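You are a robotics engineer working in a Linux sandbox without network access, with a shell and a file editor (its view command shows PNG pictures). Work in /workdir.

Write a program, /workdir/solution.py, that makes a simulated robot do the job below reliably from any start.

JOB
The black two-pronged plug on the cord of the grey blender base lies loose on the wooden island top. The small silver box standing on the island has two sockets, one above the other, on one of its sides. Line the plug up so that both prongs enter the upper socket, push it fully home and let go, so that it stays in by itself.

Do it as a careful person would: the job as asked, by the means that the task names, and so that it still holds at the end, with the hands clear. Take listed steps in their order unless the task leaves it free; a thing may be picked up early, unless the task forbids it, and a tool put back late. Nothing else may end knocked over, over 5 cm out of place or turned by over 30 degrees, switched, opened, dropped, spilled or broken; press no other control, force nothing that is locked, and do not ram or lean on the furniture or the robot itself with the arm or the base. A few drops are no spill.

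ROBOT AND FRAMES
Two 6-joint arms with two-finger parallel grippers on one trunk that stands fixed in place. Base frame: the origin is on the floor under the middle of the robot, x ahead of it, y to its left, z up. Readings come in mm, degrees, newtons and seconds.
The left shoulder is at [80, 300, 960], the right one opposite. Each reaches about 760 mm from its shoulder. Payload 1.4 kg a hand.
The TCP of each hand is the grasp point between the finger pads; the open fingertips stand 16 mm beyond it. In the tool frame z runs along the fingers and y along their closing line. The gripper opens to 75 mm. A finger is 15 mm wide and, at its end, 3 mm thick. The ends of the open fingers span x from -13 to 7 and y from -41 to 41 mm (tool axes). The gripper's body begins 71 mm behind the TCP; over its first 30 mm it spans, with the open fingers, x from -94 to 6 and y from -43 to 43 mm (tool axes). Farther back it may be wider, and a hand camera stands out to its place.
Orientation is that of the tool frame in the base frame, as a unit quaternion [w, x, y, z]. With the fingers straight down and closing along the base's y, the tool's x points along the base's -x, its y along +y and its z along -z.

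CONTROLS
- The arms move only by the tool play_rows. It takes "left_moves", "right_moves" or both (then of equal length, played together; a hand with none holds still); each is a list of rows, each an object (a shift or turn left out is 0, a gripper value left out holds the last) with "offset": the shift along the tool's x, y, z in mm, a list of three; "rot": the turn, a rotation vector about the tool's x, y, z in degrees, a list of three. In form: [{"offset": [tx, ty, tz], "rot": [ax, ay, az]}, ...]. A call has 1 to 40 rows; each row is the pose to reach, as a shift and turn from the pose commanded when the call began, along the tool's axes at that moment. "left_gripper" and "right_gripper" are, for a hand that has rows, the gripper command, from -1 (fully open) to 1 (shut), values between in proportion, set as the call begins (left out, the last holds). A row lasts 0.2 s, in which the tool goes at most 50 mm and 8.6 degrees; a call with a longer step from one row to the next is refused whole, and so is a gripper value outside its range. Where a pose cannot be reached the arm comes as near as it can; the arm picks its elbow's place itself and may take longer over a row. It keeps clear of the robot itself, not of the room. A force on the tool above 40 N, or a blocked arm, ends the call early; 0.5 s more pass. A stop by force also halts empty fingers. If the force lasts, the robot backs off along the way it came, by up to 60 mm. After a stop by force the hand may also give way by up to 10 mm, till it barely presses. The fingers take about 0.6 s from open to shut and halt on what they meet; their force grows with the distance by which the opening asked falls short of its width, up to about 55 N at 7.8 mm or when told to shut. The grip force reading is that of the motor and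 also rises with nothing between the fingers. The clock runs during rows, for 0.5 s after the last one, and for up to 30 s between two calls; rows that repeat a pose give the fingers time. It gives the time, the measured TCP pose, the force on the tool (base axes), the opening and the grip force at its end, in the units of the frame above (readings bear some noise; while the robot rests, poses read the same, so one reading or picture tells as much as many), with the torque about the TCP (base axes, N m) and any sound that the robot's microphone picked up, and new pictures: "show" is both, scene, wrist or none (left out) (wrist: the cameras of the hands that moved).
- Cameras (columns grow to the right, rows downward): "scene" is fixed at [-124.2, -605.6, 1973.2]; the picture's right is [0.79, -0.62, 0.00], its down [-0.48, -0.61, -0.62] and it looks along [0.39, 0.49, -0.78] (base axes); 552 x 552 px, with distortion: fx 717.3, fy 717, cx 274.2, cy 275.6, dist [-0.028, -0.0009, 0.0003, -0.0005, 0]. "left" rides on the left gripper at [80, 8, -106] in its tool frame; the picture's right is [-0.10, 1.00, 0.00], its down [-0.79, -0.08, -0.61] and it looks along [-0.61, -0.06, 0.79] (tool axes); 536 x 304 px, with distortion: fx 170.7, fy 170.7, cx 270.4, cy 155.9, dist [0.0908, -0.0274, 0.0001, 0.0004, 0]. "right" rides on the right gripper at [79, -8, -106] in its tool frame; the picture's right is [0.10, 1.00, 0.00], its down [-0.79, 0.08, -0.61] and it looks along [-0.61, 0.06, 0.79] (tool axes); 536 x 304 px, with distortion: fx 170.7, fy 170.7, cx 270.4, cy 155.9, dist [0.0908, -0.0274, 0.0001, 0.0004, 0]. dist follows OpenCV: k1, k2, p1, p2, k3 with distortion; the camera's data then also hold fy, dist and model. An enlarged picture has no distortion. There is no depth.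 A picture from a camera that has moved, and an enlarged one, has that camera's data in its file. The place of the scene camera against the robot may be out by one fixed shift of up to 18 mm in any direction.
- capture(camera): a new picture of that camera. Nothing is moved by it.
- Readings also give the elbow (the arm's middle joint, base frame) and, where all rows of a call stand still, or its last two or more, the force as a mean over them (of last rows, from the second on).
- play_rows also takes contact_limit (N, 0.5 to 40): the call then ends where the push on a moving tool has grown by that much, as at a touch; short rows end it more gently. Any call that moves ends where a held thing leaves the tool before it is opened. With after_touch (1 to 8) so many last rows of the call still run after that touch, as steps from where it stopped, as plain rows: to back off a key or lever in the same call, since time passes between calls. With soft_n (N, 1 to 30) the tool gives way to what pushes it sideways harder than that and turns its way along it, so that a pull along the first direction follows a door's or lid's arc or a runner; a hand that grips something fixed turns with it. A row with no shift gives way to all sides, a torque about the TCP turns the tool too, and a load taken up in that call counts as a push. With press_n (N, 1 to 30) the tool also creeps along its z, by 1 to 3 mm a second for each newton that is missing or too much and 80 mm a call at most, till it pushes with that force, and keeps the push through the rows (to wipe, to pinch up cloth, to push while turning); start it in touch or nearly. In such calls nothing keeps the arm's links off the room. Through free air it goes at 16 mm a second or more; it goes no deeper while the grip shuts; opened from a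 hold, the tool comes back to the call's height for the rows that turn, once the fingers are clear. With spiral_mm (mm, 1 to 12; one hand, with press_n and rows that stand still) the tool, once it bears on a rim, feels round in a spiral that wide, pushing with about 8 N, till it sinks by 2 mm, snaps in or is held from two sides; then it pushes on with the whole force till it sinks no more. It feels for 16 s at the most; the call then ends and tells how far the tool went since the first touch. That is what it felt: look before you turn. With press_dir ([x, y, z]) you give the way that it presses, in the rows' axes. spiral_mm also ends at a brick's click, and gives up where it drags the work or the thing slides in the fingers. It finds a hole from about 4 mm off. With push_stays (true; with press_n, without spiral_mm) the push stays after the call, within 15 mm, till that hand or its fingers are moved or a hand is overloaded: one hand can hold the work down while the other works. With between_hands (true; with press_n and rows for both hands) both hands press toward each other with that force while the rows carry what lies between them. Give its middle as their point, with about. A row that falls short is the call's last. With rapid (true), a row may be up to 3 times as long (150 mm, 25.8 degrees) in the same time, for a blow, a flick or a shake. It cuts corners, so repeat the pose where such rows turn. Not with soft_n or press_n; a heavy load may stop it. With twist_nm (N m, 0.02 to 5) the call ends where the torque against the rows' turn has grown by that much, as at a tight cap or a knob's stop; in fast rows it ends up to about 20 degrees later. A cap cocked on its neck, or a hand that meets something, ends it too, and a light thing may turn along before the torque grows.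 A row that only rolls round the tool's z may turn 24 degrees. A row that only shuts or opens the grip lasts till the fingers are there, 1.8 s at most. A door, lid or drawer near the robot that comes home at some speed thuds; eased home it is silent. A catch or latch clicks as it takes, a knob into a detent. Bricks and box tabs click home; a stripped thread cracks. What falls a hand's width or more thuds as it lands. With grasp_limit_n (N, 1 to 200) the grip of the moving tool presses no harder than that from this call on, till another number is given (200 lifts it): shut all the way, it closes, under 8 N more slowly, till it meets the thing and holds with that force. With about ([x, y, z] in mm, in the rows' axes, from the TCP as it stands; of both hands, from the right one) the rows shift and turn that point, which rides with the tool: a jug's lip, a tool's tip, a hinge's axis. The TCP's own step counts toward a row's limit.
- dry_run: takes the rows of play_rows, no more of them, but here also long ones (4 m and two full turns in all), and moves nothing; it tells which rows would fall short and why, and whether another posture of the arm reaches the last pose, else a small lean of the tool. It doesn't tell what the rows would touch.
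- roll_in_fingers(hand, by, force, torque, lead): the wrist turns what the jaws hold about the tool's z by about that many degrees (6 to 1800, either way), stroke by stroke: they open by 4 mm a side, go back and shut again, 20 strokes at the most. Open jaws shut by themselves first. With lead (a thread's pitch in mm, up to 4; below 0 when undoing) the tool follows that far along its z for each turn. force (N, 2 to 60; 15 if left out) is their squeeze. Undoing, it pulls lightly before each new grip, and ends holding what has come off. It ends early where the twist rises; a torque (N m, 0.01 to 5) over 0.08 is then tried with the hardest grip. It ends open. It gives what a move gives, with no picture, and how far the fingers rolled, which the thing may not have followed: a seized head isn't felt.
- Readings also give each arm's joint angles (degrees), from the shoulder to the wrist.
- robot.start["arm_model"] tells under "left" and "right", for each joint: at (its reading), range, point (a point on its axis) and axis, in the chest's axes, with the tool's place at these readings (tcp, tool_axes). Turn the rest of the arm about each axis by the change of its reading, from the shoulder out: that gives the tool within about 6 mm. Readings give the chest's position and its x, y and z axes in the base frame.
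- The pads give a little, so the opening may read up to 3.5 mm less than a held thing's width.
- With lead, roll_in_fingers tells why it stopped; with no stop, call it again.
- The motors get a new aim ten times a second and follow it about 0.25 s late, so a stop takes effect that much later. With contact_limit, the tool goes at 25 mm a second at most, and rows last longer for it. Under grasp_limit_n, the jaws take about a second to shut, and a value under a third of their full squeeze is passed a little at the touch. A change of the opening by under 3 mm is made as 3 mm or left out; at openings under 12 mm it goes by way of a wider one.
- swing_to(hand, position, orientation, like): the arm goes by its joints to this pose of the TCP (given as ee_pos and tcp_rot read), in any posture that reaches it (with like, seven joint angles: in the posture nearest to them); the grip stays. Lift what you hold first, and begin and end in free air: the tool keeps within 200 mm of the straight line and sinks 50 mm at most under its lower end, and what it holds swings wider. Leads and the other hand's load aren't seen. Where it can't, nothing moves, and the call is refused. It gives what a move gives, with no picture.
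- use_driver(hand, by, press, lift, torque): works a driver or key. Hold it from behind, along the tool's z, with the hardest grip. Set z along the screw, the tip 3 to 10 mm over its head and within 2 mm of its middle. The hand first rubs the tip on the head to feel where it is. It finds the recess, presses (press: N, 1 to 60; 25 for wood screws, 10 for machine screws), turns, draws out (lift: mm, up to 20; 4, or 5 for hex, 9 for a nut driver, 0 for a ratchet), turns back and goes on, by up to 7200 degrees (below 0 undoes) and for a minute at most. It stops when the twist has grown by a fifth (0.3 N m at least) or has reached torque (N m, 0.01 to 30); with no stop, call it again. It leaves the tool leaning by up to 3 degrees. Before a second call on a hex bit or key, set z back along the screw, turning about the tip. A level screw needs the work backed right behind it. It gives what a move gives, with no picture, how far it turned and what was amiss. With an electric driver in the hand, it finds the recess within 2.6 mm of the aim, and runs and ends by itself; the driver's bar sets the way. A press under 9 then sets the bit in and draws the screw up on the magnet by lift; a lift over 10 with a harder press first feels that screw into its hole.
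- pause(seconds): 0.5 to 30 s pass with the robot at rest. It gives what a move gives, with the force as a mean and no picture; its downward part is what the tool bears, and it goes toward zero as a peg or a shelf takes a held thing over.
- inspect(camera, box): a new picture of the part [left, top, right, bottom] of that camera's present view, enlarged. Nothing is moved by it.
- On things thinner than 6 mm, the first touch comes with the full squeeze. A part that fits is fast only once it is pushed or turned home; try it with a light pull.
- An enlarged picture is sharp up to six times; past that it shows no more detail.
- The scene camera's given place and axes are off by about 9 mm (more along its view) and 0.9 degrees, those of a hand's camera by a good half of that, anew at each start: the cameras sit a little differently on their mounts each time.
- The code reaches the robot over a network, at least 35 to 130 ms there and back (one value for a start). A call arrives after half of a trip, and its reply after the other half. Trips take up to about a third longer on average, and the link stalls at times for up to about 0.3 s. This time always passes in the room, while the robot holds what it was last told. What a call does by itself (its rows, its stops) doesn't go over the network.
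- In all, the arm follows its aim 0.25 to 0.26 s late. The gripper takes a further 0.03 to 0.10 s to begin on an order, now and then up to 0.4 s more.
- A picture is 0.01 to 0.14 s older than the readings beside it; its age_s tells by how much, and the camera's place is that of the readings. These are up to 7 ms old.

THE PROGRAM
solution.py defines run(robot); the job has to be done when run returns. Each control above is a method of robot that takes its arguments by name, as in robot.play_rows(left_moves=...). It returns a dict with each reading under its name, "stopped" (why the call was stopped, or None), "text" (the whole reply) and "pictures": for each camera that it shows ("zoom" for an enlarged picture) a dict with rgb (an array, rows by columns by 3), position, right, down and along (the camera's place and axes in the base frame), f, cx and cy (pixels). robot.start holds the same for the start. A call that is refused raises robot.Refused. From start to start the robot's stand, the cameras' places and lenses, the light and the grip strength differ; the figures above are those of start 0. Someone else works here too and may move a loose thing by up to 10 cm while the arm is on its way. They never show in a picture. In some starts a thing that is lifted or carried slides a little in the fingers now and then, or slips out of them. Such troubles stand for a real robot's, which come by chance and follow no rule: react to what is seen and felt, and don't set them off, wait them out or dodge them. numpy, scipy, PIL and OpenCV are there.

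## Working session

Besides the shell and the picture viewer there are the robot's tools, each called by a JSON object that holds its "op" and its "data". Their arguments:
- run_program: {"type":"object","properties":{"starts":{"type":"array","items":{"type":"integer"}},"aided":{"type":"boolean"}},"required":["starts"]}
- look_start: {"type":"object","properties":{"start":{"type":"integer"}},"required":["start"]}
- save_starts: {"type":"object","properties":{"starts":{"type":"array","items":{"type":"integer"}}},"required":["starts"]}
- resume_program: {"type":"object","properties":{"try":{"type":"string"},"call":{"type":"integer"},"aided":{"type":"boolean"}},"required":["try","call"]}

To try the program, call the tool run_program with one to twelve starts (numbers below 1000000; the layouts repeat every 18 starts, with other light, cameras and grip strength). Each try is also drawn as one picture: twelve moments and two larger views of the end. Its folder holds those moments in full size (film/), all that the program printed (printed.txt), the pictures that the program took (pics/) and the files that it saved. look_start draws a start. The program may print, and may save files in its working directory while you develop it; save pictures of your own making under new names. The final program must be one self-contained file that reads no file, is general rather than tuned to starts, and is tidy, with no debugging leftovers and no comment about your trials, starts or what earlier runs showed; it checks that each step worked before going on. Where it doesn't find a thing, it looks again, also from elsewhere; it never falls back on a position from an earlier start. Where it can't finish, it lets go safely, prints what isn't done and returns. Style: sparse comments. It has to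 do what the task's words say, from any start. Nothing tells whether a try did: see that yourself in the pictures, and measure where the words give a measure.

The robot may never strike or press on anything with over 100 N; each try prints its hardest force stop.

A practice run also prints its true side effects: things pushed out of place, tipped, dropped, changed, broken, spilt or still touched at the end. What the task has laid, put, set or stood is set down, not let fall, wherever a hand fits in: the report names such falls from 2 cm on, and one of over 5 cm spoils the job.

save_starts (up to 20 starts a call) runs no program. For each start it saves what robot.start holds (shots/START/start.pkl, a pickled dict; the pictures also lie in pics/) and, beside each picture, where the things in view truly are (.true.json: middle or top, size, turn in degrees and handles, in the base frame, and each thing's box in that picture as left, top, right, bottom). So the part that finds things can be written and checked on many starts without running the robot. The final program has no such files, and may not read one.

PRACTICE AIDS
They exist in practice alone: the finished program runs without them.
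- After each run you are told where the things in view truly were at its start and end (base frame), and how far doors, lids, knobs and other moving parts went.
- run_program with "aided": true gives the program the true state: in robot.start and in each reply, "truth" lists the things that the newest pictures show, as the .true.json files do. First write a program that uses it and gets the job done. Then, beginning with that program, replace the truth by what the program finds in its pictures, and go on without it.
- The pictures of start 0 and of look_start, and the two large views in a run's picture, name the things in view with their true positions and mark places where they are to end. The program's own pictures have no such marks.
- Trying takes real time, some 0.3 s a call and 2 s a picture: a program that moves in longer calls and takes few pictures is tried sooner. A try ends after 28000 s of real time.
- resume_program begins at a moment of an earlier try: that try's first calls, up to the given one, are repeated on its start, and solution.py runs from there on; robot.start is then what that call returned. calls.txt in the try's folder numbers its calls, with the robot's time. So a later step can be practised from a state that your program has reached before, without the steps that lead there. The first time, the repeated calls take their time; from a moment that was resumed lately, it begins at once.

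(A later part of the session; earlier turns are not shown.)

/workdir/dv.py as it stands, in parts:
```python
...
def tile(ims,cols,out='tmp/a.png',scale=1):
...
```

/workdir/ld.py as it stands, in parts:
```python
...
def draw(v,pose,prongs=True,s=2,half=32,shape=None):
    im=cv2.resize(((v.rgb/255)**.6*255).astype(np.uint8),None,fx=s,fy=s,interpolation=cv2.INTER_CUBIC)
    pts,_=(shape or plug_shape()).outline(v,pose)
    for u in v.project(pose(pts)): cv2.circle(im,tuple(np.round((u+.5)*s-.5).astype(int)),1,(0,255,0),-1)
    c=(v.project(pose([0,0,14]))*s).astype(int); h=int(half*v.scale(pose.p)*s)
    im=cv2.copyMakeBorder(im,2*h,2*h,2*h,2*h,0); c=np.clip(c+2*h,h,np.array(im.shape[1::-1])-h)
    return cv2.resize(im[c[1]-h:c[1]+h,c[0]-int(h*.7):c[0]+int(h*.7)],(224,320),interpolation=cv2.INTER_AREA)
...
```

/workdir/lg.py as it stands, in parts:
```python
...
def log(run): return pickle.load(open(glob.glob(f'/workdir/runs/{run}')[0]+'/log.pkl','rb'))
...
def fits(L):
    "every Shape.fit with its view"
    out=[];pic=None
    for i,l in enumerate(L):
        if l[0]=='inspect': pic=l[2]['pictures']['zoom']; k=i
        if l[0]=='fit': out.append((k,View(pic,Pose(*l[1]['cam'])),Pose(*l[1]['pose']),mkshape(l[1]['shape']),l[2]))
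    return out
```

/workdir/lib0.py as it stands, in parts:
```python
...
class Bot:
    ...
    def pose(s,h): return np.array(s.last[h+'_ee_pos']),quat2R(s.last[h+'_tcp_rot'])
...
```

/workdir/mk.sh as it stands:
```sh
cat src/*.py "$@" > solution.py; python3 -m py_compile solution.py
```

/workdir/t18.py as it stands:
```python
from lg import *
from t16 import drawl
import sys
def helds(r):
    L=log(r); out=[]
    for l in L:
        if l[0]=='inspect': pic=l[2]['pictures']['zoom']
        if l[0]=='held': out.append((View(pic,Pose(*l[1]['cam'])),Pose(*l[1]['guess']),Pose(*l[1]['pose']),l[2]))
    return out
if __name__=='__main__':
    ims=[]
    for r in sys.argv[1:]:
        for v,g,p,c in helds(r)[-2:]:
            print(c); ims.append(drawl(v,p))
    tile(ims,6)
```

{"op": "run_program", "data": {"starts": [9,10,14], "aided": true}}

```text
start 9: the program ran to its end; ended at 151 s after 143 calls; force stops 0; side effects: none; picture: runs/035_start9/film.png
truly, at the start (base frame, mm): blender plug middle [500.0, 100.0, 918.0], turned -179.0 degrees; island outlet upper socket middle [490.0, -76.0, 998.0], turned -180.0 degrees; wind-up timer middle [529.0, 372.0, 942.0], turned 20.0 degrees; timer dial middle [539.0, 345.0, 944.0], turned to 0.0 degrees (shut 0.0, open 300.0); thing middle [490.0, -130.0, 965.0], turned -180.0 degrees; blender cord middle [557.0, 57.0, 949.0]; blender speed dial middle [680.0, 243.0, 985.0], turned to 0.0 degrees (shut 0.0, open 120.0); blender middle [680.0, 150.0, 975.0], turned -180.0 degrees; blender drive middle [680.0, 150.0, 1046.0], turned to -0.0 degrees (shut 0.0, open 180.0); boiled potato middle [748.0, 334.0, 926.0]; mashing bowl middle [750.0, 330.0, 936.0], turned 180.0 degrees
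truly, at the end (base frame, mm): blender plug middle [490.0, -55.0, 989.0], turned 180.0 degrees; island outlet upper socket middle [490.0, -76.0, 998.0], turned -180.0 degrees; timer dial middle [539.0, 345.0, 944.0], turned to 0.0 degrees (shut 0.0, open 300.0); wind-up timer middle [529.0, 372.0, 942.0], turned 20.0 degrees; blender cord middle [565.0, 15.0, 971.0]; thing middle [490.0, -130.0, 965.0], turned -180.0 degrees; blender drive middle [680.0, 150.0, 1046.0], turned to -0.0 degrees (shut 0.0, open 180.0); blender speed dial middle [680.0, 243.0, 985.0], turned to 0.0 degrees (shut 0.0, open 120.0); blender middle [680.0, 150.0, 975.0], turned -180.0 degrees; mashing bowl middle [750.0, 330.0, 936.0], turned 180.0 degrees; boiled potato middle [748.0, 334.0, 926.0]; kitchen scale middle [720.0, -50.0, 909.0], turned 0.0 degrees
truly, parts that move: timer dial turns from 0 (shut) to 300 (open) degrees: 0 at the start, 0 to 0 on the way, 0 at the end; blender speed dial turns from 0 (shut) to 120 (open) degrees: 0 at the start, 0 to 0 on the way, 0 at the end; blender drive turns from 0 (shut) to 180 (open) degrees: -0 at the start, -0 to -0 on the way, -0 at the end; kitchen scale tare button slides from 0 (shut) to 2 (open) mm: -0 at the start, -0 to -0 on the way, -0 at the end
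dropped at (9, 26) opening 0.0 [515.0, -48.0, 920.0, -123.0, 17]
Starting over: the plug is not squarely between the fingers
Starting over: the plug lay awkwardly and is stood up first

start 10: the program ran to its end; ended at 223 s after 192 calls; force stops 0; side effects: none; picture: runs/035_start10/film.png
truly, at the start (base frame, mm): blender plug middle [600.0, 100.0, 918.0], turned -179.0 degrees; island outlet upper socket middle [590.0, -76.0, 998.0], turned -180.0 degrees; wind-up timer middle [629.0, 372.0, 942.0], turned 20.0 degrees; timer dial middle [639.0, 345.0, 944.0], turned to 0.0 degrees (shut 0.0, open 300.0); thing middle [590.0, -130.0, 965.0], turned -180.0 degrees; blender cord middle [657.0, 57.0, 949.0]; blender speed dial middle [780.0, 243.0, 985.0], turned to 0.0 degrees (shut 0.0, open 120.0); blender middle [780.0, 150.0, 975.0], turned -180.0 degrees; blender drive middle [780.0, 150.0, 1046.0], turned to -0.0 degrees (shut 0.0, open 180.0)
truly, at the end (base frame, mm): blender plug middle [590.0, -55.0, 989.0], turned 180.0 degrees; island outlet upper socket middle [590.0, -76.0, 998.0], turned -180.0 degrees; thing middle [590.0, -130.0, 965.0], turned -180.0 degrees; timer dial middle [639.0, 345.0, 944.0], turned to 0.0 degrees (shut 0.0, open 300.0); wind-up timer middle [629.0, 372.0, 942.0], turned 20.0 degrees; blender cord middle [667.0, 10.0, 971.0]; blender drive middle [780.0, 150.0, 1046.0], turned to 0.0 degrees (shut 0.0, open 180.0); blender middle [780.0, 150.0, 975.0], turned 180.0 degrees; blender speed dial middle [780.0, 243.0, 985.0], turned to 0.0 degrees (shut 0.0, open 120.0)
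truly, parts that move: timer dial turns from 0 (shut) to 300 (open) degrees: 0 at the start, 0 to 0 on the way, 0 at the end; blender speed dial turns from 0 (shut) to 120 (open) degrees: 0 at the start, 0 to 0 on the way, 0 at the end; blender drive turns from 0 (shut) to 180 (open) degrees: -0 at the start, -0 to -0 on the way, 0 at the end; kitchen scale tare button slides from 0 (shut) to 2 (open) mm: -0 at the start, -0 to -0 on the way, -0 at the end
Starting over: the plug is not squarely between the fingers
Starting over: the plug is not squarely between the fingers
dropped at (7, 60) opening 0.0 [599.0, -9.0, 921.0, -153.0, 20]
Starting over: the plug is not squarely between the fingers
Starting over: the plug lay awkwardly and is stood up first

start 14: the program ran to its end; ended at 159 s after 147 calls; force stops 0; side effects: none; picture: runs/035_start14/film.png
truly, at the start (base frame, mm): blender plug middle [550.0, 100.0, 918.0], turned -179.0 degrees; island outlet upper socket middle [540.0, -76.0, 998.0], turned -180.0 degrees; wind-up timer middle [579.0, 372.0, 942.0], turned 20.0 degrees; timer dial middle [589.0, 345.0, 944.0], turned to 0.0 degrees (shut 0.0, open 300.0); thing middle [540.0, -130.0, 965.0], turned -180.0 degrees; blender cord middle [607.0, 57.0, 949.0]; blender middle [730.0, 150.0, 975.0], turned -180.0 degrees; blender drive middle [730.0, 150.0, 1046.0], turned to -0.0 degrees (shut 0.0, open 180.0); mashing bowl middle [800.0, 330.0, 936.0], turned 180.0 degrees
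truly, at the end (base frame, mm): blender plug middle [540.0, -55.0, 989.0], turned 180.0 degrees; island outlet upper socket middle [540.0, -76.0, 998.0], turned -180.0 degrees; thing middle [540.0, -130.0, 965.0], turned -180.0 degrees; timer dial middle [589.0, 345.0, 944.0], turned to 0.0 degrees (shut 0.0, open 300.0); wind-up timer middle [579.0, 372.0, 942.0], turned 20.0 degrees; blender cord middle [616.0, 13.0, 971.0]; blender drive middle [730.0, 150.0, 1046.0], turned to -0.0 degrees (shut 0.0, open 180.0); blender speed dial middle [730.0, 243.0, 985.0], turned to 0.0 degrees (shut 0.0, open 120.0); blender middle [730.0, 150.0, 975.0], turned -180.0 degrees; kitchen scale middle [770.0, -50.0, 909.0], turned 0.0 degrees
truly, parts that move: timer dial turns from 0 (shut) to 300 (open) degrees: 0 at the start, 0 to 0 on the way, 0 at the end; blender drive turns from 0 (shut) to 180 (open) degrees: -0 at the start, -0 to -0 on the way, -0 at the end; blender speed dial turns from 0 (shut) to 120 (open) degrees: 0 at the start, 0 to 0 on the way, 0 at the end; kitchen scale tare button slides from 0 (shut) to 2 (open) mm: -0 at the start, -0 to -0 on the way, -0 at the end
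dropped at (9, 60) opening 0.0 [554.0, -43.0, 920.0, -126.0, 12]
Starting over: the plug is not squarely between the fingers
Starting over: the plug lay awkwardly and is stood up first
```

```bash
cd /workdir && ls runs | tail -4 && grep -n "TROUBLE\|^spot_plug\|^follow_plug\|^grip\|^put_back\|^see_held" runs/035_start10/notes.txt | sed 's/\.0\b//g; s/, /,/g' | cut -c1-150 | head -70
```

```text
034_start9
035_start10
035_start14
035_start9
7:spot_plug [596.6,111.3,873.9,1,2.8,2.5] 0.86
9:grip 52 51.8 None [600,100,918,-179,0]
11:follow_plug [606.2,104.6,881.7,0,1.3,0.9] 0.8 [600,100,918,-179,0]
13:follow_plug [608.4,105.6,884,0.2,1.1,1.5] 0.82 [600,100,918,-179,0]
15:follow_plug [609,105.2,885,0.1,0.7,1.9] 0.84 [600,100,918,-179,0]
18:grip 30 29.9 None [600,100,918,-179,0]
19:grip 0 19.1 None [600,99,918,-179,0]
20:grip 0 19.1 None [600,99,918,-179,0]
22:see_held TROUBLE the plug is not squarely between the fingers
23:grip 0 7.2 None [596,99,929,-178,9]
26:grip 32 32 None [601,90,920,175,9]
27:grip 75 74.5 None [600,69,921,178,9]
29:grip 75 74.5 None [587,75,918,-165,0]
31:put_back [587,75,918,-165,0]
35:spot_plug [585.4,86.5,874,0.6,1.8,16.6] 0.9
37:grip 52 51.5 None [587,75,918,-165,0]
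39:follow_plug [591.9,82.4,886.9,1.6,-1.1,15.5] 0.71 [587,75,918,-165,0]
41:follow_plug [594.6,83.4,887.9,1.1,0.9,15.9] 0.78 [587,75,918,-165,0]
43:follow_plug [595.9,82.5,888.6,1.2,0.5,16.1] 0.82 [587,75,918,-165,0]
46:grip 30 29.5 None [587,75,918,-165,0]
47:grip 0 19.1 None [587,77,918,-165,1]
48:grip 0 19.1 None [587,77,918,-165,1]
50:see_held TROUBLE the plug is not squarely between the fingers
51:grip 0 6.5 None [585,76,926,-166,8]
54:grip 32 32.4 None [593,96,919,-173,3]
55:grip 75 74.9 None [592,73,919,-170,4]
57:grip 75 74.9 None [589,71,918,-166,0]
59:put_back [589,71,918,-166,0]
63:spot_plug [588.1,83.9,873.5,0.4,1.8,16] 0.88
65:grip 52 51.8 None [589,71,918,-166,0]
67:follow_plug [595.1,78.2,887.1,1.2,1.4,14.9] 0.82 [589,71,918,-166,0]
69:follow_plug [596.7,78.8,887.7,0.9,1.7,14.7] 0.8 [589,71,918,-166,0]
71:follow_plug [598.1,78.5,888.6,1.2,0.5,15.1] 0.82 [589,71,918,-166,0]
76:grip 30 29.9 None [589,71,918,-166,0]
77:grip 0 19.1 None [589,72,918,-166,0]
78:grip 0 19.1 None [589,72,918,-166,0]
80:see_held tip [1.3,-0.6,9.5] pitch 0.7 raw [0,2,0.7] 4.8 [588,73,953,-166,1]
82:see_held tip [1.1,-0.6,9.5] pitch 0.5 raw [0.5,2,0.3] 5.5 [575,56,974,-180,88]
84:see_held tip [1.4,-0.6,9.5] pitch 0.3 raw [0,1.9,0.2] 5.1 [583,29,983,157,88]
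87:see_held tip [0.9,-0.7,9.5] pitch 0.2 raw [0.5,2,0] 5.2 [597,11,992,158,90]
90:grip 60 59.8 None [603,-13,923,-158,6]
91:grip 60 59.8 None [603,-14,923,-157,8]
92:grip 0 0 None [599,-9,921,-153,20]
93:grip 0 0 None [599,-9,921,-153,20]
94:see_held TROUBLE the plug is not squarely between the fingers
95:line_up TROUBLE the plug is not squarely between the fingers
96:grip 0 0 None [599,-9,921,-153,20]
98:grip 75 74.9 None [596,3,919,-159,53]
100:put_back [596,3,919,-159,53]
104:spot_plug [602,-1.1,878.4,-50.8,-5,21.1] 0.78
106:grip 60 59.8 None [596,3,919,-159,53]
108:follow_plug [609.6,-3.1,892.8,-50.4,-8.6,23.6] 0.79 [596,3,919,-159,53]
110:follow_plug [610.4,-1.6,895.7,-50.1,-15.4,23.9] 0.71 [596,3,919,-159,53]
112:follow_plug [610,-2.7,896.1,-55,-6.7,14.1] 0.66 [598,5,918,-165,56]
119:grip 30 29.9 None [612,8,913,-167,90]
120:grip 0 25.2 None [613,8,913,-170,89]
121:grip 0 25.2 None [613,8,913,-170,89]
123:grip 0 25.2 None [614,8,948,-170,89]
126:grip 32 32 None [617,103,923,152,32]
127:grip 75 74.9 None [612,92,921,150,12]
129:grip 75 74.9 None [606,89,921,154,12]
131:put_back [606,89,921,154,12]
135:spot_plug [605.9,100.1,876.2,-6.7,-3.6,-25.7] 0.91
137:grip 52 51.8 None [606,89,921,154,12]
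139:follow_plug [611.7,90.1,881.2,-6.1,-0,-25.3] 0.64 [606,89,921,154,12]
141:follow_plug [612.7,86.9,884.2,-5.7,0.8,-24.3] 0.75 [606,89,921,154,12]
143:follow_plug [613.3,86.6,885.7,-6,0.2,-25] 0.68 [606,89,921,154,12]
147:grip 30 29.5 None [607,90,921,155,14]
148:grip 0 19.1 None [606,87,921,155,10]
149:grip 0 19.1 None [606,87,921,155,10]
```

View /workdir/runs/035_start10/film.png

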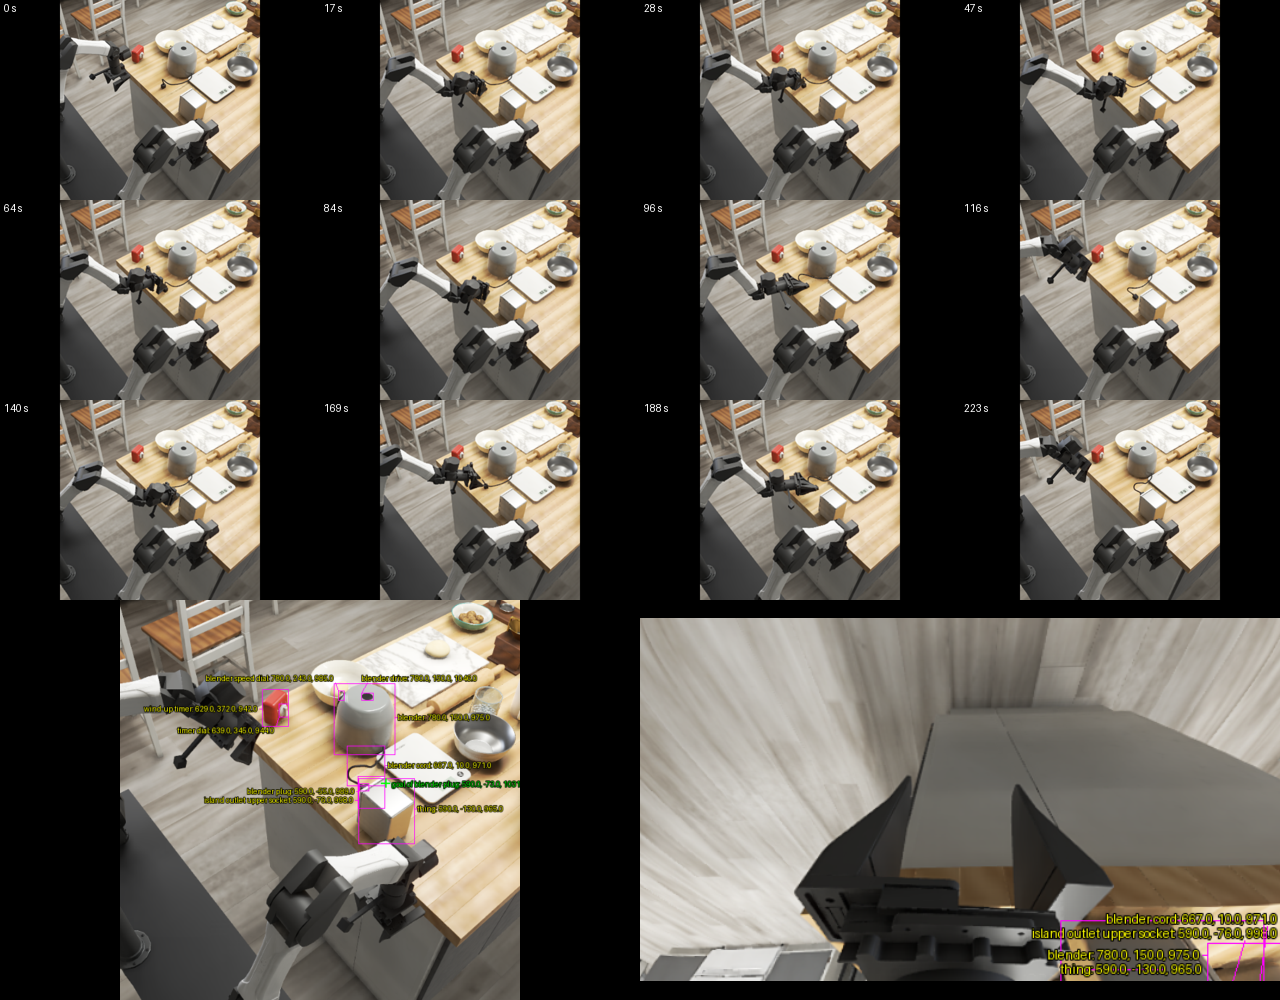

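```bash
cd /workdir && cat > x10.py <<'EOF'

# experiment: the ordinary pushes are too weak, so the fallback has to seat the plug
PUSHES = (6,)
EOF
sh mk.sh dev.py x10.py
```

```text
(no output)
```

{"op": "run_program", "data": {"starts": [18,19,20], "aided": true}}

```text
start 18: the program ran to its end; ended at 328 s after 280 calls; force stops 0; side effects: none; picture: runs/036_start18/film.png
truly, at the start (base frame, mm): blender plug middle [500.0, 100.0, 918.0], turned -179.0 degrees; island outlet upper socket middle [490.0, -76.0, 998.0], turned -180.0 degrees; wind-up timer middle [529.0, 372.0, 942.0], turned 20.0 degrees; timer dial middle [539.0, 345.0, 944.0], turned to 0.0 degrees (shut 0.0, open 300.0); thing middle [490.0, -130.0, 965.0], turned -180.0 degrees; blender cord middle [557.0, 57.0, 949.0]; blender middle [680.0, 150.0, 975.0], turned -180.0 degrees; mashing bowl middle [750.0, 330.0, 936.0], turned 180.0 degrees
truly, at the end (base frame, mm): blender plug middle [509.0, -16.0, 914.0], turned -149.0 degrees; island outlet upper socket middle [490.0, -76.0, 998.0], turned -180.0 degrees; timer dial middle [539.0, 345.0, 944.0], turned to 0.0 degrees (shut 0.0, open 300.0); wind-up timer middle [529.0, 372.0, 942.0], turned 20.0 degrees; thing middle [490.0, -130.0, 965.0], turned -180.0 degrees; blender cord middle [557.0, 21.0, 936.0]; blender speed dial middle [680.0, 243.0, 985.0], turned to 0.0 degrees (shut 0.0, open 120.0); blender middle [680.0, 150.0, 975.0], turned 180.0 degrees; mashing bowl middle [750.0, 330.0, 936.0], turned 180.0 degrees; kitchen scale middle [720.0, -50.0, 909.0], turned 0.0 degrees
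truly, parts that move: timer dial turns from 0 (shut) to 300 (open) degrees: 0 at the start, 0 to 0 on the way, 0 at the end; blender drive turns from 0 (shut) to 180 (open) degrees: -0 at the start, -0 to -0 on the way, -0 at the end; blender speed dial turns from 0 (shut) to 120 (open) degrees: 0 at the start, 0 to 0 on the way, 0 at the end; kitchen scale tare button slides from 0 (shut) to 2 (open) mm: -0 at the start, -0 to -0 on the way, -0 at the end
Starting over: the plug cannot be made out in the hand
Starting over: the plug is not squarely between the fingers
Starting over: the plug has slipped in the fingers
Starting over: the fingers missed the plug
Starting over: the fingers missed the plug
Starting over: the fingers missed the plug
Starting over: the fingers missed the plug
Not done: the plug is not in the upper socket; no attempt held

start 19: the program ran to its end; ended at 317 s after 252 calls; force stops 0; side effects: none; picture: runs/036_start19/film.png
truly, at the start (base frame, mm): blender plug middle [600.0, 100.0, 918.0], turned -179.0 degrees; island outlet upper socket middle [590.0, -76.0, 998.0], turned -180.0 degrees; wind-up timer middle [629.0, 372.0, 942.0], turned 20.0 degrees; timer dial middle [639.0, 345.0, 944.0], turned to 0.0 degrees (shut 0.0, open 300.0); thing middle [590.0, -130.0, 965.0], turned -180.0 degrees; blender cord middle [657.0, 57.0, 949.0]; blender speed dial middle [780.0, 243.0, 985.0], turned to 0.0 degrees (shut 0.0, open 120.0); blender middle [780.0, 150.0, 975.0], turned -180.0 degrees; blender drive middle [780.0, 150.0, 1046.0], turned to -0.0 degrees (shut 0.0, open 180.0)
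truly, at the end (base frame, mm): blender plug middle [585.0, 68.0, 919.0], turned 180.0 degrees; island outlet upper socket middle [590.0, -76.0, 998.0], turned -180.0 degrees; thing middle [590.0, -130.0, 965.0], turned -180.0 degrees; timer dial middle [639.0, 345.0, 944.0], turned to 0.0 degrees (shut 0.0, open 300.0); blender cord middle [654.0, 41.0, 946.0]; wind-up timer middle [629.0, 372.0, 942.0], turned 20.0 degrees; blender drive middle [780.0, 150.0, 1046.0], turned to 0.0 degrees (shut 0.0, open 180.0); blender middle [780.0, 150.0, 975.0], turned 180.0 degrees; blender speed dial middle [780.0, 243.0, 985.0], turned to 0.0 degrees (shut 0.0, open 120.0)
truly, parts that move: timer dial turns from 0 (shut) to 300 (open) degrees: 0 at the start, 0 to 0 on the way, 0 at the end; blender speed dial turns from 0 (shut) to 120 (open) degrees: 0 at the start, 0 to 0 on the way, 0 at the end; blender drive turns from 0 (shut) to 180 (open) degrees: -0 at the start, -0 to -0 on the way, 0 at the end; kitchen scale tare button slides from 0 (shut) to 2 (open) mm: -0 at the start, -0 to -0 on the way, -0 at the end
Starting over: the plug has slipped in the fingers
Starting over: the plug has slipped in the fingers
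Starting over: the plug has slipped in the fingers
Starting over: the plug has slipped in the fingers
Starting over: the plug has slipped in the fingers
Starting over: the plug has slipped in the fingers
Starting over: the plug has slipped in the fingers
Starting over: the plug has slipped in the fingers
Not done: the plug is not in the upper socket; no attempt held

start 20: the program ran to its end; ended at 301 s after 244 calls; force stops 2, the hardest at 45 N; side effects: none; picture: runs/036_start20/film.png
truly, at the start (base frame, mm): blender plug middle [550.0, 100.0, 918.0], turned -179.0 degrees; island outlet upper socket middle [540.0, -76.0, 998.0], turned -180.0 degrees; wind-up timer middle [579.0, 372.0, 942.0], turned 20.0 degrees; timer dial middle [589.0, 345.0, 944.0], turned to 0.0 degrees (shut 0.0, open 300.0); thing middle [540.0, -130.0, 965.0], turned -180.0 degrees; blender cord middle [607.0, 57.0, 949.0]; blender speed dial middle [730.0, 243.0, 985.0], turned to 0.0 degrees (shut 0.0, open 120.0); blender middle [730.0, 150.0, 975.0], turned -180.0 degrees; blender drive middle [730.0, 150.0, 1046.0], turned to -0.0 degrees (shut 0.0, open 180.0); boiled potato middle [798.0, 334.0, 926.0]; mashing bowl middle [800.0, 330.0, 936.0], turned 180.0 degrees
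truly, at the end (base frame, mm): blender plug middle [563.0, -4.0, 915.0], turned -149.0 degrees; island outlet upper socket middle [540.0, -76.0, 998.0], turned -180.0 degrees; thing middle [540.0, -130.0, 965.0], turned -180.0 degrees; timer dial middle [589.0, 345.0, 944.0], turned to 0.0 degrees (shut 0.0, open 300.0); wind-up timer middle [579.0, 372.0, 942.0], turned 20.0 degrees; blender cord middle [607.0, 27.0, 939.0]; blender drive middle [730.0, 150.0, 1046.0], turned to -0.0 degrees (shut 0.0, open 180.0); blender speed dial middle [730.0, 243.0, 985.0], turned to 0.0 degrees (shut 0.0, open 120.0); blender middle [730.0, 150.0, 975.0], turned -180.0 degrees; mashing bowl middle [800.0, 330.0, 936.0], turned 180.0 degrees; boiled potato middle [798.0, 334.0, 926.0]
truly, parts that move: timer dial turns from 0 (shut) to 300 (open) degrees: 0 at the start, 0 to 0 on the way, 0 at the end; blender speed dial turns from 0 (shut) to 120 (open) degrees: 0 at the start, 0 to 0 on the way, 0 at the end; blender drive turns from 0 (shut) to 180 (open) degrees: -0 at the start, -0 to -0 on the way, -0 at the end; kitchen scale tare button slides from 0 (shut) to 2 (open) mm: -0 at the start, -0 to -0 on the way, -0 at the end
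Starting over: the plug lay awkwardly and is stood up first
Starting over: the fingers missed the plug
Starting over: a move was stopped (stopped in row 6 (left hand): the force on the tool passed its limit at 45 N (the readings are from after the stop); the commanded pose is now the measured one)
Starting over: the plug was not found
Starting over: the plug is not where it was seen
Starting over: a move was stopped (stopped in row 5 (left hand): the force on the tool passed its limit at 45 N (the readings are from after the stop); the commanded pose is now the measured one)
Not done: the plug is not in the upper socket; the hand keeps running into something
```

```bash
cd /workdir && for s in 18 20; do echo == $s; grep -n "TROUBLE\|^spot_plug\|^put_back\|^take_aim\|^enter\|^push_home\|^shove\|^press\|^is_seated\|^let_go" runs/036_start$s/notes.txt | sed 's/\.0\b//g; s/, /,/g' | cut -c1-150 | head -42; done
```

```text
== 18
7:spot_plug [496.2,93.5,891.5,-3.6,2.7,2.8] 0.85
22:see_held TROUBLE the plug cannot be made out in the hand
30:let_go [490,71,918,-167,0]
31:put_back [490,71,918,-167,0]
33:is_seated False
35:spot_plug [487.8,64.5,893.4,-3.4,3.1,14.7] 0.93
50:see_held TROUBLE the plug is not squarely between the fingers
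58:let_go [483,61,918,-159,0]
59:put_back [483,61,918,-159,0]
61:is_seated False
63:spot_plug [481.1,55,894.3,-3.2,3.5,22.3] 0.92
97:see_held TROUBLE the plug has slipped in the fingers
98:line_up TROUBLE the plug has slipped in the fingers
107:let_go [493,96,918,169,1]
108:put_back [493,96,918,169,1]
110:is_seated False
112:spot_plug [489.6,90.4,892.5,-3.2,2.7,-8.3] 0.85
158:take_aim [0. 0.] miss [0.4,0.4] [-4.7,0.8,9.4] [495,-47,990,179,90]
162:enter True [-1.8,-0,2.5] [490,-53,989,-177,90]
163:press 6 [482.7,-58.5,984.3] F [-1.1,4.6,0.2] None [490,-53,989,-177,90]
164:press 3 [493.1,-43.7,983.3] F [0.7,-0.6,0.6] None [497,-41,989,-174,90]
165:push_home False [-10,0.1,16.6] [497,-40,988,-174,90]
176:take_aim [0. 0.] miss [0.2,0.4] [-4.6,0.7,9.1] [495,-48,989,179,93]
180:enter True [-1.9,0.5,2.7] [490,-53,989,-177,93]
181:press 6 [482.9,-58.5,984.4] F [-2,5.4,-0.9] None [490,-53,989,-177,93]
182:press 3 [487.3,-52.6,983.6] F [-0.6,-2.3,-1.2] None [490,-52,989,-177,93]
183:push_home True [-3.2,0.5,4.9] [490,-53,989,-177,93]
188:let_go [497,-6,916,-161,68]
190:is_seated False
192:spot_plug [507,-14.3,906,-35.6,-47.6,49.9] 0.68
209:let_go [497,-6,916,-161,68]
210:put_back [497,-6,916,-161,68]
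212:is_seated False
214:spot_plug [507,-17.1,905.7,-34.9,-47.3,50] 0.69
231:let_go [497,-6,916,-161,68]
232:put_back [497,-6,916,-161,68]
234:is_seated False
236:spot_plug [506.3,-16.8,906.5,-36.1,-47.2,49.5] 0.69
253:let_go [497,-6,916,-161,68]
254:put_back [497,-6,916,-161,68]
256:is_seated False
258:spot_plug [507.1,-15.4,906,-35.5,-47.2,49.8] 0.68
== 20
7:spot_plug [560.9,104.5,906.5,-1.6,-1.8,4.6] 0.91
52:take_aim [0. 0.] miss [-0.2,-0.1] [-6.4,0.4,10.6] [546,-44,988,180,90]
56:enter True [-0.8,0.4,1.5] [541,-53,989,-178,91]
57:press 6 [522.5,-58.4,1001.3] F [-3,6.2,-1.2] None [540,-53,989,-178,91]
58:press 3 [526.4,-51.9,1000] F [-0.3,-1.8,-0.1] None [540,-52,989,-178,91]
59:push_home True [-1.5,0.6,3.3] [540,-53,989,-178,91]
64:let_go [530,-15,918,-131,0]
66:is_seated False
68:spot_plug [547.6,-13.9,907.9,-3.3,-1.8,51.7] 0.96
90:let_go [538,68,918,-179,2]
91:put_back [538,68,918,-179,2]
93:is_seated False
95:spot_plug [551.7,71.5,906.4,-3.6,-2.3,5.5] 0.96
143:take_aim [0. 0.] miss [0.2,0.1] [-6.5,0.7,11.2] [546,-43,989,-180,90]
147:enter True [-1.1,0,1.5] [541,-53,989,-177,90]
148:press 6 [521.6,-59.9,1001.8] F [-1.9,4.9,-2.1] None [540,-53,989,-178,90]
149:press 3 [525.7,-54,1000.4] F [-2.3,-1.1,-0.3] None [540,-53,989,-177,90]
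150:push_home True [-1.5,0.2,2.3] [540,-53,989,-177,90]
155:let_go [562,-14,914,-145,76]
157:is_seated False
159:spot_plug [589.8,-14.2,915.5,-39.4,-42.6,55.1] 0.72
176:let_go [563,-4,915,-149,78]
177:put_back [563,-4,915,-149,78]
179:is_seated False
181:spot_plug [570.4,6,926.7,-40.2,-44.7,47.8] 0.64
190:move TROUBLE a move was stopped (stopped in row 6 (left hand): the force on the tool passed its limit at 45 N (the readings are from after the sto
191:put_back [563,-4,915,-149,78]
193:is_seated False
195:spot_plug None
197:spot_plug None
199:spot_plug None
201:spot_plug None
202:survey TROUBLE the plug was not found
203:put_back [563,-4,915,-149,78]
205:is_seated False
207:spot_plug [540.6,22.1,944,-51.8,-35.4,37.8] 0.64
211:follow_plug TROUBLE the plug is not where it was seen
212:put_back [563,-4,915,-149,78]
214:is_seated False
216:spot_plug [568,9.3,929.2,-41.7,-43.5,46.7] 0.63
225:move TROUBLE a move was stopped (stopped in row 5 (left hand): the force on the tool passed its limit at 45 N (the readings are from after the sto
226:put_back [563,-4,915,-149,78]
```

```bash
cd /workdir && grep -n "TROUBLE\|^spot_plug\|^put_back\|^see_held\|^take_aim\|^enter\|^push_home\|^shove\|^press\|^is_seated\|^let_go\|^calibrate\|^grip 0" runs/036_start19/notes.txt | sed 's/\.0\b//g; s/, /,/g' | cut -c1-150 | head -50
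```

```text
3:calibrate True 0.77 [78.9,3.8,-104.7,-27.8,-31.7,91.4]
7:spot_plug [597.1,105.5,885.2,1.3,1.2,0.6] 0.91
21:grip 0 19.3 None [604,101,919,-177,6]
22:grip 0 19.3 None [604,101,919,-177,6]
24:see_held TROUBLE the plug has slipped in the fingers
25:grip 0 19.3 None [603,102,952,-177,8]
32:let_go [586,69,918,-163,0]
33:put_back [586,69,918,-163,0]
35:is_seated False
37:spot_plug [584.9,74.9,883.4,0.8,0.5,17.2] 0.96
49:grip 0 19.2 None [588,71,919,-165,4]
50:grip 0 19.1 None [588,71,919,-165,4]
52:see_held tip [4.8,-0.3,9.6] pitch 4.7 raw [-4.1,2.4,4.6] 4.6 [587,73,950,-165,5]
54:see_held tip [7.5,-0.5,10] pitch 3.7 raw [-9.3,1.6,2.7] 5.8 [572,49,979,179,89]
56:see_held TROUBLE the plug has slipped in the fingers
57:line_up TROUBLE the plug has slipped in the fingers
58:grip 0 19.2 None [586,23,990,142,89]
65:let_go [582,71,918,-178,0]
66:put_back [582,71,918,-178,0]
68:is_seated False
70:spot_plug [579.2,75.5,884.1,0.6,0.5,2.5] 0.91
82:grip 0 19.2 None [586,70,919,179,3]
83:grip 0 19.2 None [586,70,919,179,3]
85:see_held TROUBLE the plug has slipped in the fingers
86:grip 0 19.2 None [585,72,952,180,4]
93:let_go [584,66,919,-179,3]
94:put_back [584,66,919,-179,3]
96:is_seated False
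98:spot_plug [582.6,71.6,884.1,-2.2,0.7,1.5] 0.95
110:grip 0 19.2 None [584,67,920,-179,2]
111:grip 0 19.1 None [584,67,920,-179,2]
113:see_held TROUBLE the plug has slipped in the fingers
114:grip 0 19.1 None [584,69,953,-179,3]
121:let_go [583,66,919,-178,3]
122:put_back [583,66,919,-178,3]
124:is_seated False
126:spot_plug [580.8,68.8,884.6,-2.3,0.8,2.1] 0.95
139:grip 0 19.1 None [584,66,919,-179,2]
140:grip 0 19.1 None [584,66,919,-179,2]
142:see_held TROUBLE the plug has slipped in the fingers
143:grip 0 19.1 None [583,67,953,-178,3]
150:let_go [583,68,918,-179,2]
151:put_back [583,68,918,-179,2]
153:is_seated False
155:spot_plug [580.8,72.3,884.7,-1.2,0.8,1.8] 0.94
167:grip 0 19.2 None [585,68,920,-179,3]
168:grip 0 19.1 None [585,68,919,-179,3]
170:see_held TROUBLE the plug has slipped in the fingers
171:grip 0 19.1 None [584,69,951,-179,4]
178:let_go [584,68,919,-179,3]
```

```bash
cd /workdir && cat lg.py ld.py dv.py t27.py && sed -n 1,26p runs/036_start19/notes.txt | sed 's/\.0\b//g; s/, /,/g' | cut -c1-150; grep -h "^calibrate" runs/02[7-9]*/notes.txt runs/036*/notes.txt
```

```text
from ld import *
def log(run): return pickle.load(open(glob.glob(f'/workdir/runs/{run}')[0]+'/log.pkl','rb'))
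def truths(L):
    for i,l in enumerate(L):
        if l[0] in('inspect','capture','play_rows') and l[2].get('truth'):
            t=tr(l[2],'blender plug'); c=tr(l[2],'blender cord')
            print(i,l[0],l[2].get('left_ee_pos'),t and (t['centre'],t['yaw'],t['tilt']),c and (c.get('corners'),c.get('top_z')))
def mkshape(d):
    s=Shape([]); s.__dict__.update(d); s.parts=d.get('parts',d.get('dark')); return s
def fits(L):
    "every Shape.fit with its view"
    out=[];pic=None
    for i,l in enumerate(L):
        if l[0]=='inspect': pic=l[2]['pictures']['zoom']; k=i
        if l[0]=='fit': out.append((k,View(pic,Pose(*l[1]['cam'])),Pose(*l[1]['pose']),mkshape(l[1]['shape']),l[2]))
    return out
import glob,json
for f in sorted(glob.glob('/workdir/src/*.py')): exec(compile(open(f).read(),f,'exec'))
from dv import *
np.set_printoptions(precision=2,suppress=True,linewidth=200)
def load(f):
    p=json.load(open(f+'.json')); p['rgb']=cv2.imread(f+'.png')[:,:,::-1].copy(); return p
def tr(r,name):
    for t in r['truth']:
        if t['name']==name: return t
def draw(v,pose,prongs=True,s=2,half=32,shape=None):
    im=cv2.resize(((v.rgb/255)**.6*255).astype(np.uint8),None,fx=s,fy=s,interpolation=cv2.INTER_CUBIC)
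    pts,_=(shape or plug_shape()).outline(v,pose)
    for u in v.project(pose(pts)): cv2.circle(im,tuple(np.round((u+.5)*s-.5).astype(int)),1,(0,255,0),-1)
    c=(v.project(pose([0,0,14]))*s).astype(int); h=int(half*v.scale(pose.p)*s)
    im=cv2.copyMakeBorder(im,2*h,2*h,2*h,2*h,0); c=np.clip(c+2*h,h,np.array(im.shape[1::-1])-h)
    return cv2.resize(im[c[1]-h:c[1]+h,c[0]-int(h*.7):c[0]+int(h*.7)],(224,320),interpolation=cv2.INTER_AREA)
def tool(r,h='left'):
    q=r[h+'_tcp_rot']; return Pose(r[h+'_ee_pos'],Rotation.from_quat([*q[1:],q[0]]).as_matrix())
import pickle,numpy as np,cv2
def data(s,run='010'): return pickle.load(open(f'/workdir/runs/{run}_start{s}/data.pkl','rb'))
def tile(ims,cols,out='tmp/a.png',scale=1):
    rows=[]
    for i in range(0,len(ims),cols):
        r=ims[i:i+cols]; H=max(x.shape[0] for x in r)
        rows.append(np.hstack([cv2.copyMakeBorder(np.ascontiguousarray(x),0,H-x.shape[0],0,2,0) for x in r]))
    W=max(r.shape[1] for r in rows)
    im=np.vstack([cv2.copyMakeBorder(r,0,2,0,W-r.shape[1],0) for r in rows])[:,:,::-1]
    if scale!=1: im=cv2.resize(im,None,fx=scale,fy=scale,interpolation=cv2.INTER_AREA)
    cv2.imwrite('/workdir/'+out,im)
from t18 import *
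import glob,os
ims=[]
for pat in sys.argv[1:]:
  for d in sorted(glob.glob('runs/'+pat)):
    r=os.path.basename(d); L=log(r); H=None
    for l in L:
        if l[0]=='inspect': pic=l[2]['pictures']['zoom']; tt=l[2].get('truth') and tr(l[2],'blender plug')
        if l[0]=='play_rows': rep=l[2]
        if l[0]=='held': H=(View(pic,Pose(*l[1]['cam'])),Pose(*l[1]['guess']),Pose(*l[1]['pose']),l[2])
        if l[0]=='note' and l[1]=='see_held' and 'TROUBLE' in l[2]:
            v,g,p,c=H; T=tool(rep); h=T.inv()@p
            print(r,l[2][8:40],np.round(c,2),'brass',round(find_prong(v,g(NEAR_PRONG),(4,14))[1],2),'tip',h.inv()(FINGERTIP).round(1),round(degrees_between(h.z,GRASP.inv().z),1),rep['left_opening'],tt and (tt['centre'],tt['tilt']),rep['left_ee_pos'])
            im=drawl(v,p); full=cv2.resize(((v.rgb/255)**.7*255).astype(np.uint8),(int(im.shape[0]*536/304),im.shape[0])); ims.append(np.hstack([im,full]))
tile(ims,2)
move [395.2,299.6,974] err [-0.5,0.1,-3] [600,100,918,-179,0] F [-3,0,-1.6]
move [388.9,189.6,1052.8] err [-1.1,-0.4,2.8] [600,100,918,-179,0] F [2.7,-0.7,1.9]
calibrate True 0.77 [78.9,3.8,-104.7,-27.8,-31.7,91.4]
spot_socket [587.1,-68.3,971.3,-3,-126.1,-128.2]
survey socket
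move [390.5,189.9,1049.5] err [0.5,-0.1,-0.5] [600,100,918,-179,0] F [-1.7,2.4,-2.3]
spot_plug [597.1,105.5,885.2,1.3,1.2,0.6] 0.91
survey plug
grip 52 52 None [600,100,918,-179,0]
move [523.7,104.8,982.2] err [-0.1,0.4,0.3] [600,100,918,-179,0] F [1.4,-0.2,3.6]
follow_plug [604,103.3,890.3,0.4,0.9,-0.6] 0.8 [600,100,918,-179,0]
move [553.6,105,963.4] err [-0.9,1.2,-1.6] [600,100,918,-179,0] F [-5.1,2.2,0.6]
follow_plug [623.3,103.1,887.6,1.5,-1.8,0.7] 0.66 [600,100,918,-179,0]
move [587.9,101.2,953.9] err [0.7,-1.2,3.6] [602,100,919,180,7] F [-2.4,-0.3,1.1]
follow_plug [621.5,103.4,892.2,1.4,0.6,2.3] 0.63 [602,100,919,180,7]
move [602.2,100.6,916.1] err [0.2,-1.7,1.1] [604,100,920,177,10] F [-4.5,2.7,1]
move [609.3,102.5,911.2] err [1.3,-0.1,2.3] [606,101,921,175,15] F [-6.5,2.9,1.8]
turn_joint 3 0.69 [609.1,102.6,911] [606,101,921,174,15] F [-1.6,0.3,0.1]
turn_joint 3 0.6 [608.8,102.7,910.5] [606,101,920,174,15] F [-2.1,1.4,2.7]
grip 30 30 None [604,101,920,174,10]
grip 0 19.3 None [604,101,919,-177,6]
grip 0 19.3 None [604,101,919,-177,6]
move [607.2,104.1,943.3] err [-1.6,1.4,-12.2] [603,102,951,-177,8] F [0.9,-0.5,-3.1]
see_held TROUBLE the plug has slipped in the fingers
grip 0 19.3 None [603,102,952,-177,8]
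move [608.6,105.1,954.4] err [-0.3,1.7,-1.1] [604,103,963,180,6] F [3.7,-2.6,-0.5]
calibrate True 0.78 [82.9, 8.0, -110.3, -28.1, -31.4, 92.2]
calibrate True 0.75 [78.0, 6.5, -103.2, -27.7, -31.2, 91.4]
calibrate True 0.71 [80.1, 9.4, -107.8, -28.0, -31.6, 91.9]
calibrate True 0.72 [82.7, 7.3, -104.0, -28.0, -31.3, 91.9]
calibrate True 0.69 [72.9, 8.5, -103.3, -27.8, -31.5, 91.7]
calibrate True 0.69 [83.0, 10.9, -105.2, -27.9, -31.3, 92.1]
calibrate True 0.76 [78.1, 6.4, -103.2, -27.7, -31.2, 91.3]
calibrate True 0.71 [82.3, 7.5, -104.1, -27.8, -31.2, 92.0]
calibrate True 0.7 [83.0, 10.9, -105.3, -27.9, -31.3, 92.0]
calibrate True 0.78 [70.9, -1.6, -101.7, -28.4, -31.0, 92.0]
calibrate True 0.68 [77.2, 13.8, -107.0, -27.8, -31.5, 91.8]
calibrate True 0.68 [72.5, 8.1, -95.8, -28.0, -31.4, 92.4]
calibrate True 0.75 [70.9, 9.4, -95.6, -27.8, -31.4, 92.2]
calibrate True 0.72 [82.9, 7.1, -103.7, -27.9, -31.4, 92.1]
calibrate True 0.74 [84.5, 6.0, -100.8, -28.1, -31.3, 92.0]
calibrate True 0.69 [82.9, 12.1, -102.4, -28.1, -31.4, 92.0]
calibrate True 0.72 [80.7, 11.6, -101.4, -27.9, -31.4, 92.4]
calibrate True 0.7 [80.3, 3.7, -115.9, -27.9, -30.9, 91.6]
calibrate True 0.69 [77.3, 10.2, -99.4, -27.7, -31.7, 92.1]
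calibrate True 0.8 [86.0, 9.7, -107.8, -27.8, -31.6, 91.5]
calibrate True 0.77 [78.9, 3.8, -104.7, -27.8, -31.7, 91.4]
calibrate True 0.7 [82.2, 9.3, -107.7, -28.0, -31.5, 91.9]
```

```bash
cd /workdir && cat > t31.py <<'EOF'
from lg import *
import sys
ims=[]
for run,n in zip(sys.argv[1::2],sys.argv[2::2]):
    L=log(run); F=fits(L)
    a,b=map(int,n.split(':'))
    for k,v,p,sh,q in F[a:b]:
        print(run,k,np.round(p.p,1),round(q,2),'cam',np.round(v.pose.p,1))
        ims.append(draw(v,p,shape=sh))
tile(ims,6)
EOF
python3 t31.py 036_start19 1:13; sed -n 36,56p runs/036_start19/notes.txt | sed 's/\.0\b//g; s/, /,/g' | cut -c1-150
```

```text
036_start19 20 [597.1 105.5 885.2] 0.91 cam [ 268.1  193.3 1096.4]
036_start19 30 [604.  103.3 890.3] 0.8 cam [398.8 107.2 942.1]
036_start19 36 [621.7 103.2 888.2] 0.59 cam [429.  109.8 922.8]
036_start19 38 [623.3 103.1 887.6] 0.66 cam [429.  109.8 922.8]
036_start19 44 [621.5 103.4 892.2] 0.63 cam [463.5 104.1 912.6]
036_start19 110 [584.9  74.9 883.4] 0.96 cam [ 266.3  194.4 1097.3]
036_start19 120 [588.5  74.  893.7] 0.76 cam [394.1  19.9 940.5]
036_start19 126 [599.7  77.2 891.7] 0.64 cam [420.7  29.8 927.1]
036_start19 132 [600.7  76.6 893.2] 0.6 cam [445.5  34.  914. ]
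036_start19 134 [602.   76.7 893.1] 0.68 cam [445.5  34.  914. ]
036_start19 207 [579.2  75.5 884.1] 0.91 cam [ 267.7  192.7 1096.7]
036_start19 217 [586.2  75.1 890.7] 0.75 cam [378.8  71.3 941.6]
move [388.8,190.2,1050.7] err [-1.2,0.2,0.7] [586,69,918,-163,0] F [2.9,-1.5,2.1]
spot_plug [584.9,74.9,883.4,0.8,0.5,17.2] 0.96
survey plug
grip 52 51.8 None [586,69,918,-163,0]
move [514.7,52.4,980.7] err [0,-0.6,0.6] [586,69,918,-163,0] F [-3.9,3.4,0]
follow_plug [588.5,74,893.7,1,1.2,16] 0.76 [586,69,918,-163,0]
move [541,61.7,968.4] err [-0.1,1.6,0] [586,69,918,-163,0] F [-3.4,1.9,1.1]
follow_plug [599.7,77.2,891.7,1.8,0.8,16.6] 0.64 [586,69,918,-163,0]
move [566.1,66.4,954.1] err [0.3,-0.2,-0.3] [586,69,918,-163,1] F [-4.1,3.3,0.2]
follow_plug [602,76.7,893.1,1.5,1.2,16.3] 0.68 [586,69,918,-163,1]
move [584.3,67.4,920.4] err [0.9,-3.5,4.5] [589,70,920,-166,7] F [-0.6,0.2,2.3]
move [589.5,72.3,910.8] err [0.3,-0.3,1] [589,71,920,-167,10] F [-5.6,2.7,0.8]
grip 30 29.8 None [588,71,919,-167,6]
grip 0 19.2 None [588,71,919,-165,4]
grip 0 19.1 None [588,71,919,-165,4]
move [588.3,75.1,942.8] err [-1.1,3,-13.5] [587,73,950,-165,5] F [-0.3,0.6,-5.3]
see_held tip [4.8,-0.3,9.6] pitch 4.7 raw [-4.1,2.4,4.6] 4.6 [587,73,950,-165,5]
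move [578.7,45.2,970.3] err [0.2,0.1,-3.4] [572,49,979,179,89] F [-0.2,-0.8,1.2]
see_held tip [7.5,-0.5,10] pitch 3.7 raw [-9.3,1.6,2.7] 5.8 [572,49,979,179,89]
move [591.8,21.7,983.2] err [1.2,0.3,10] [585,23,990,142,89] F [-4.3,0.8,0.9]
see_held TROUBLE the plug has slipped in the fingers
```

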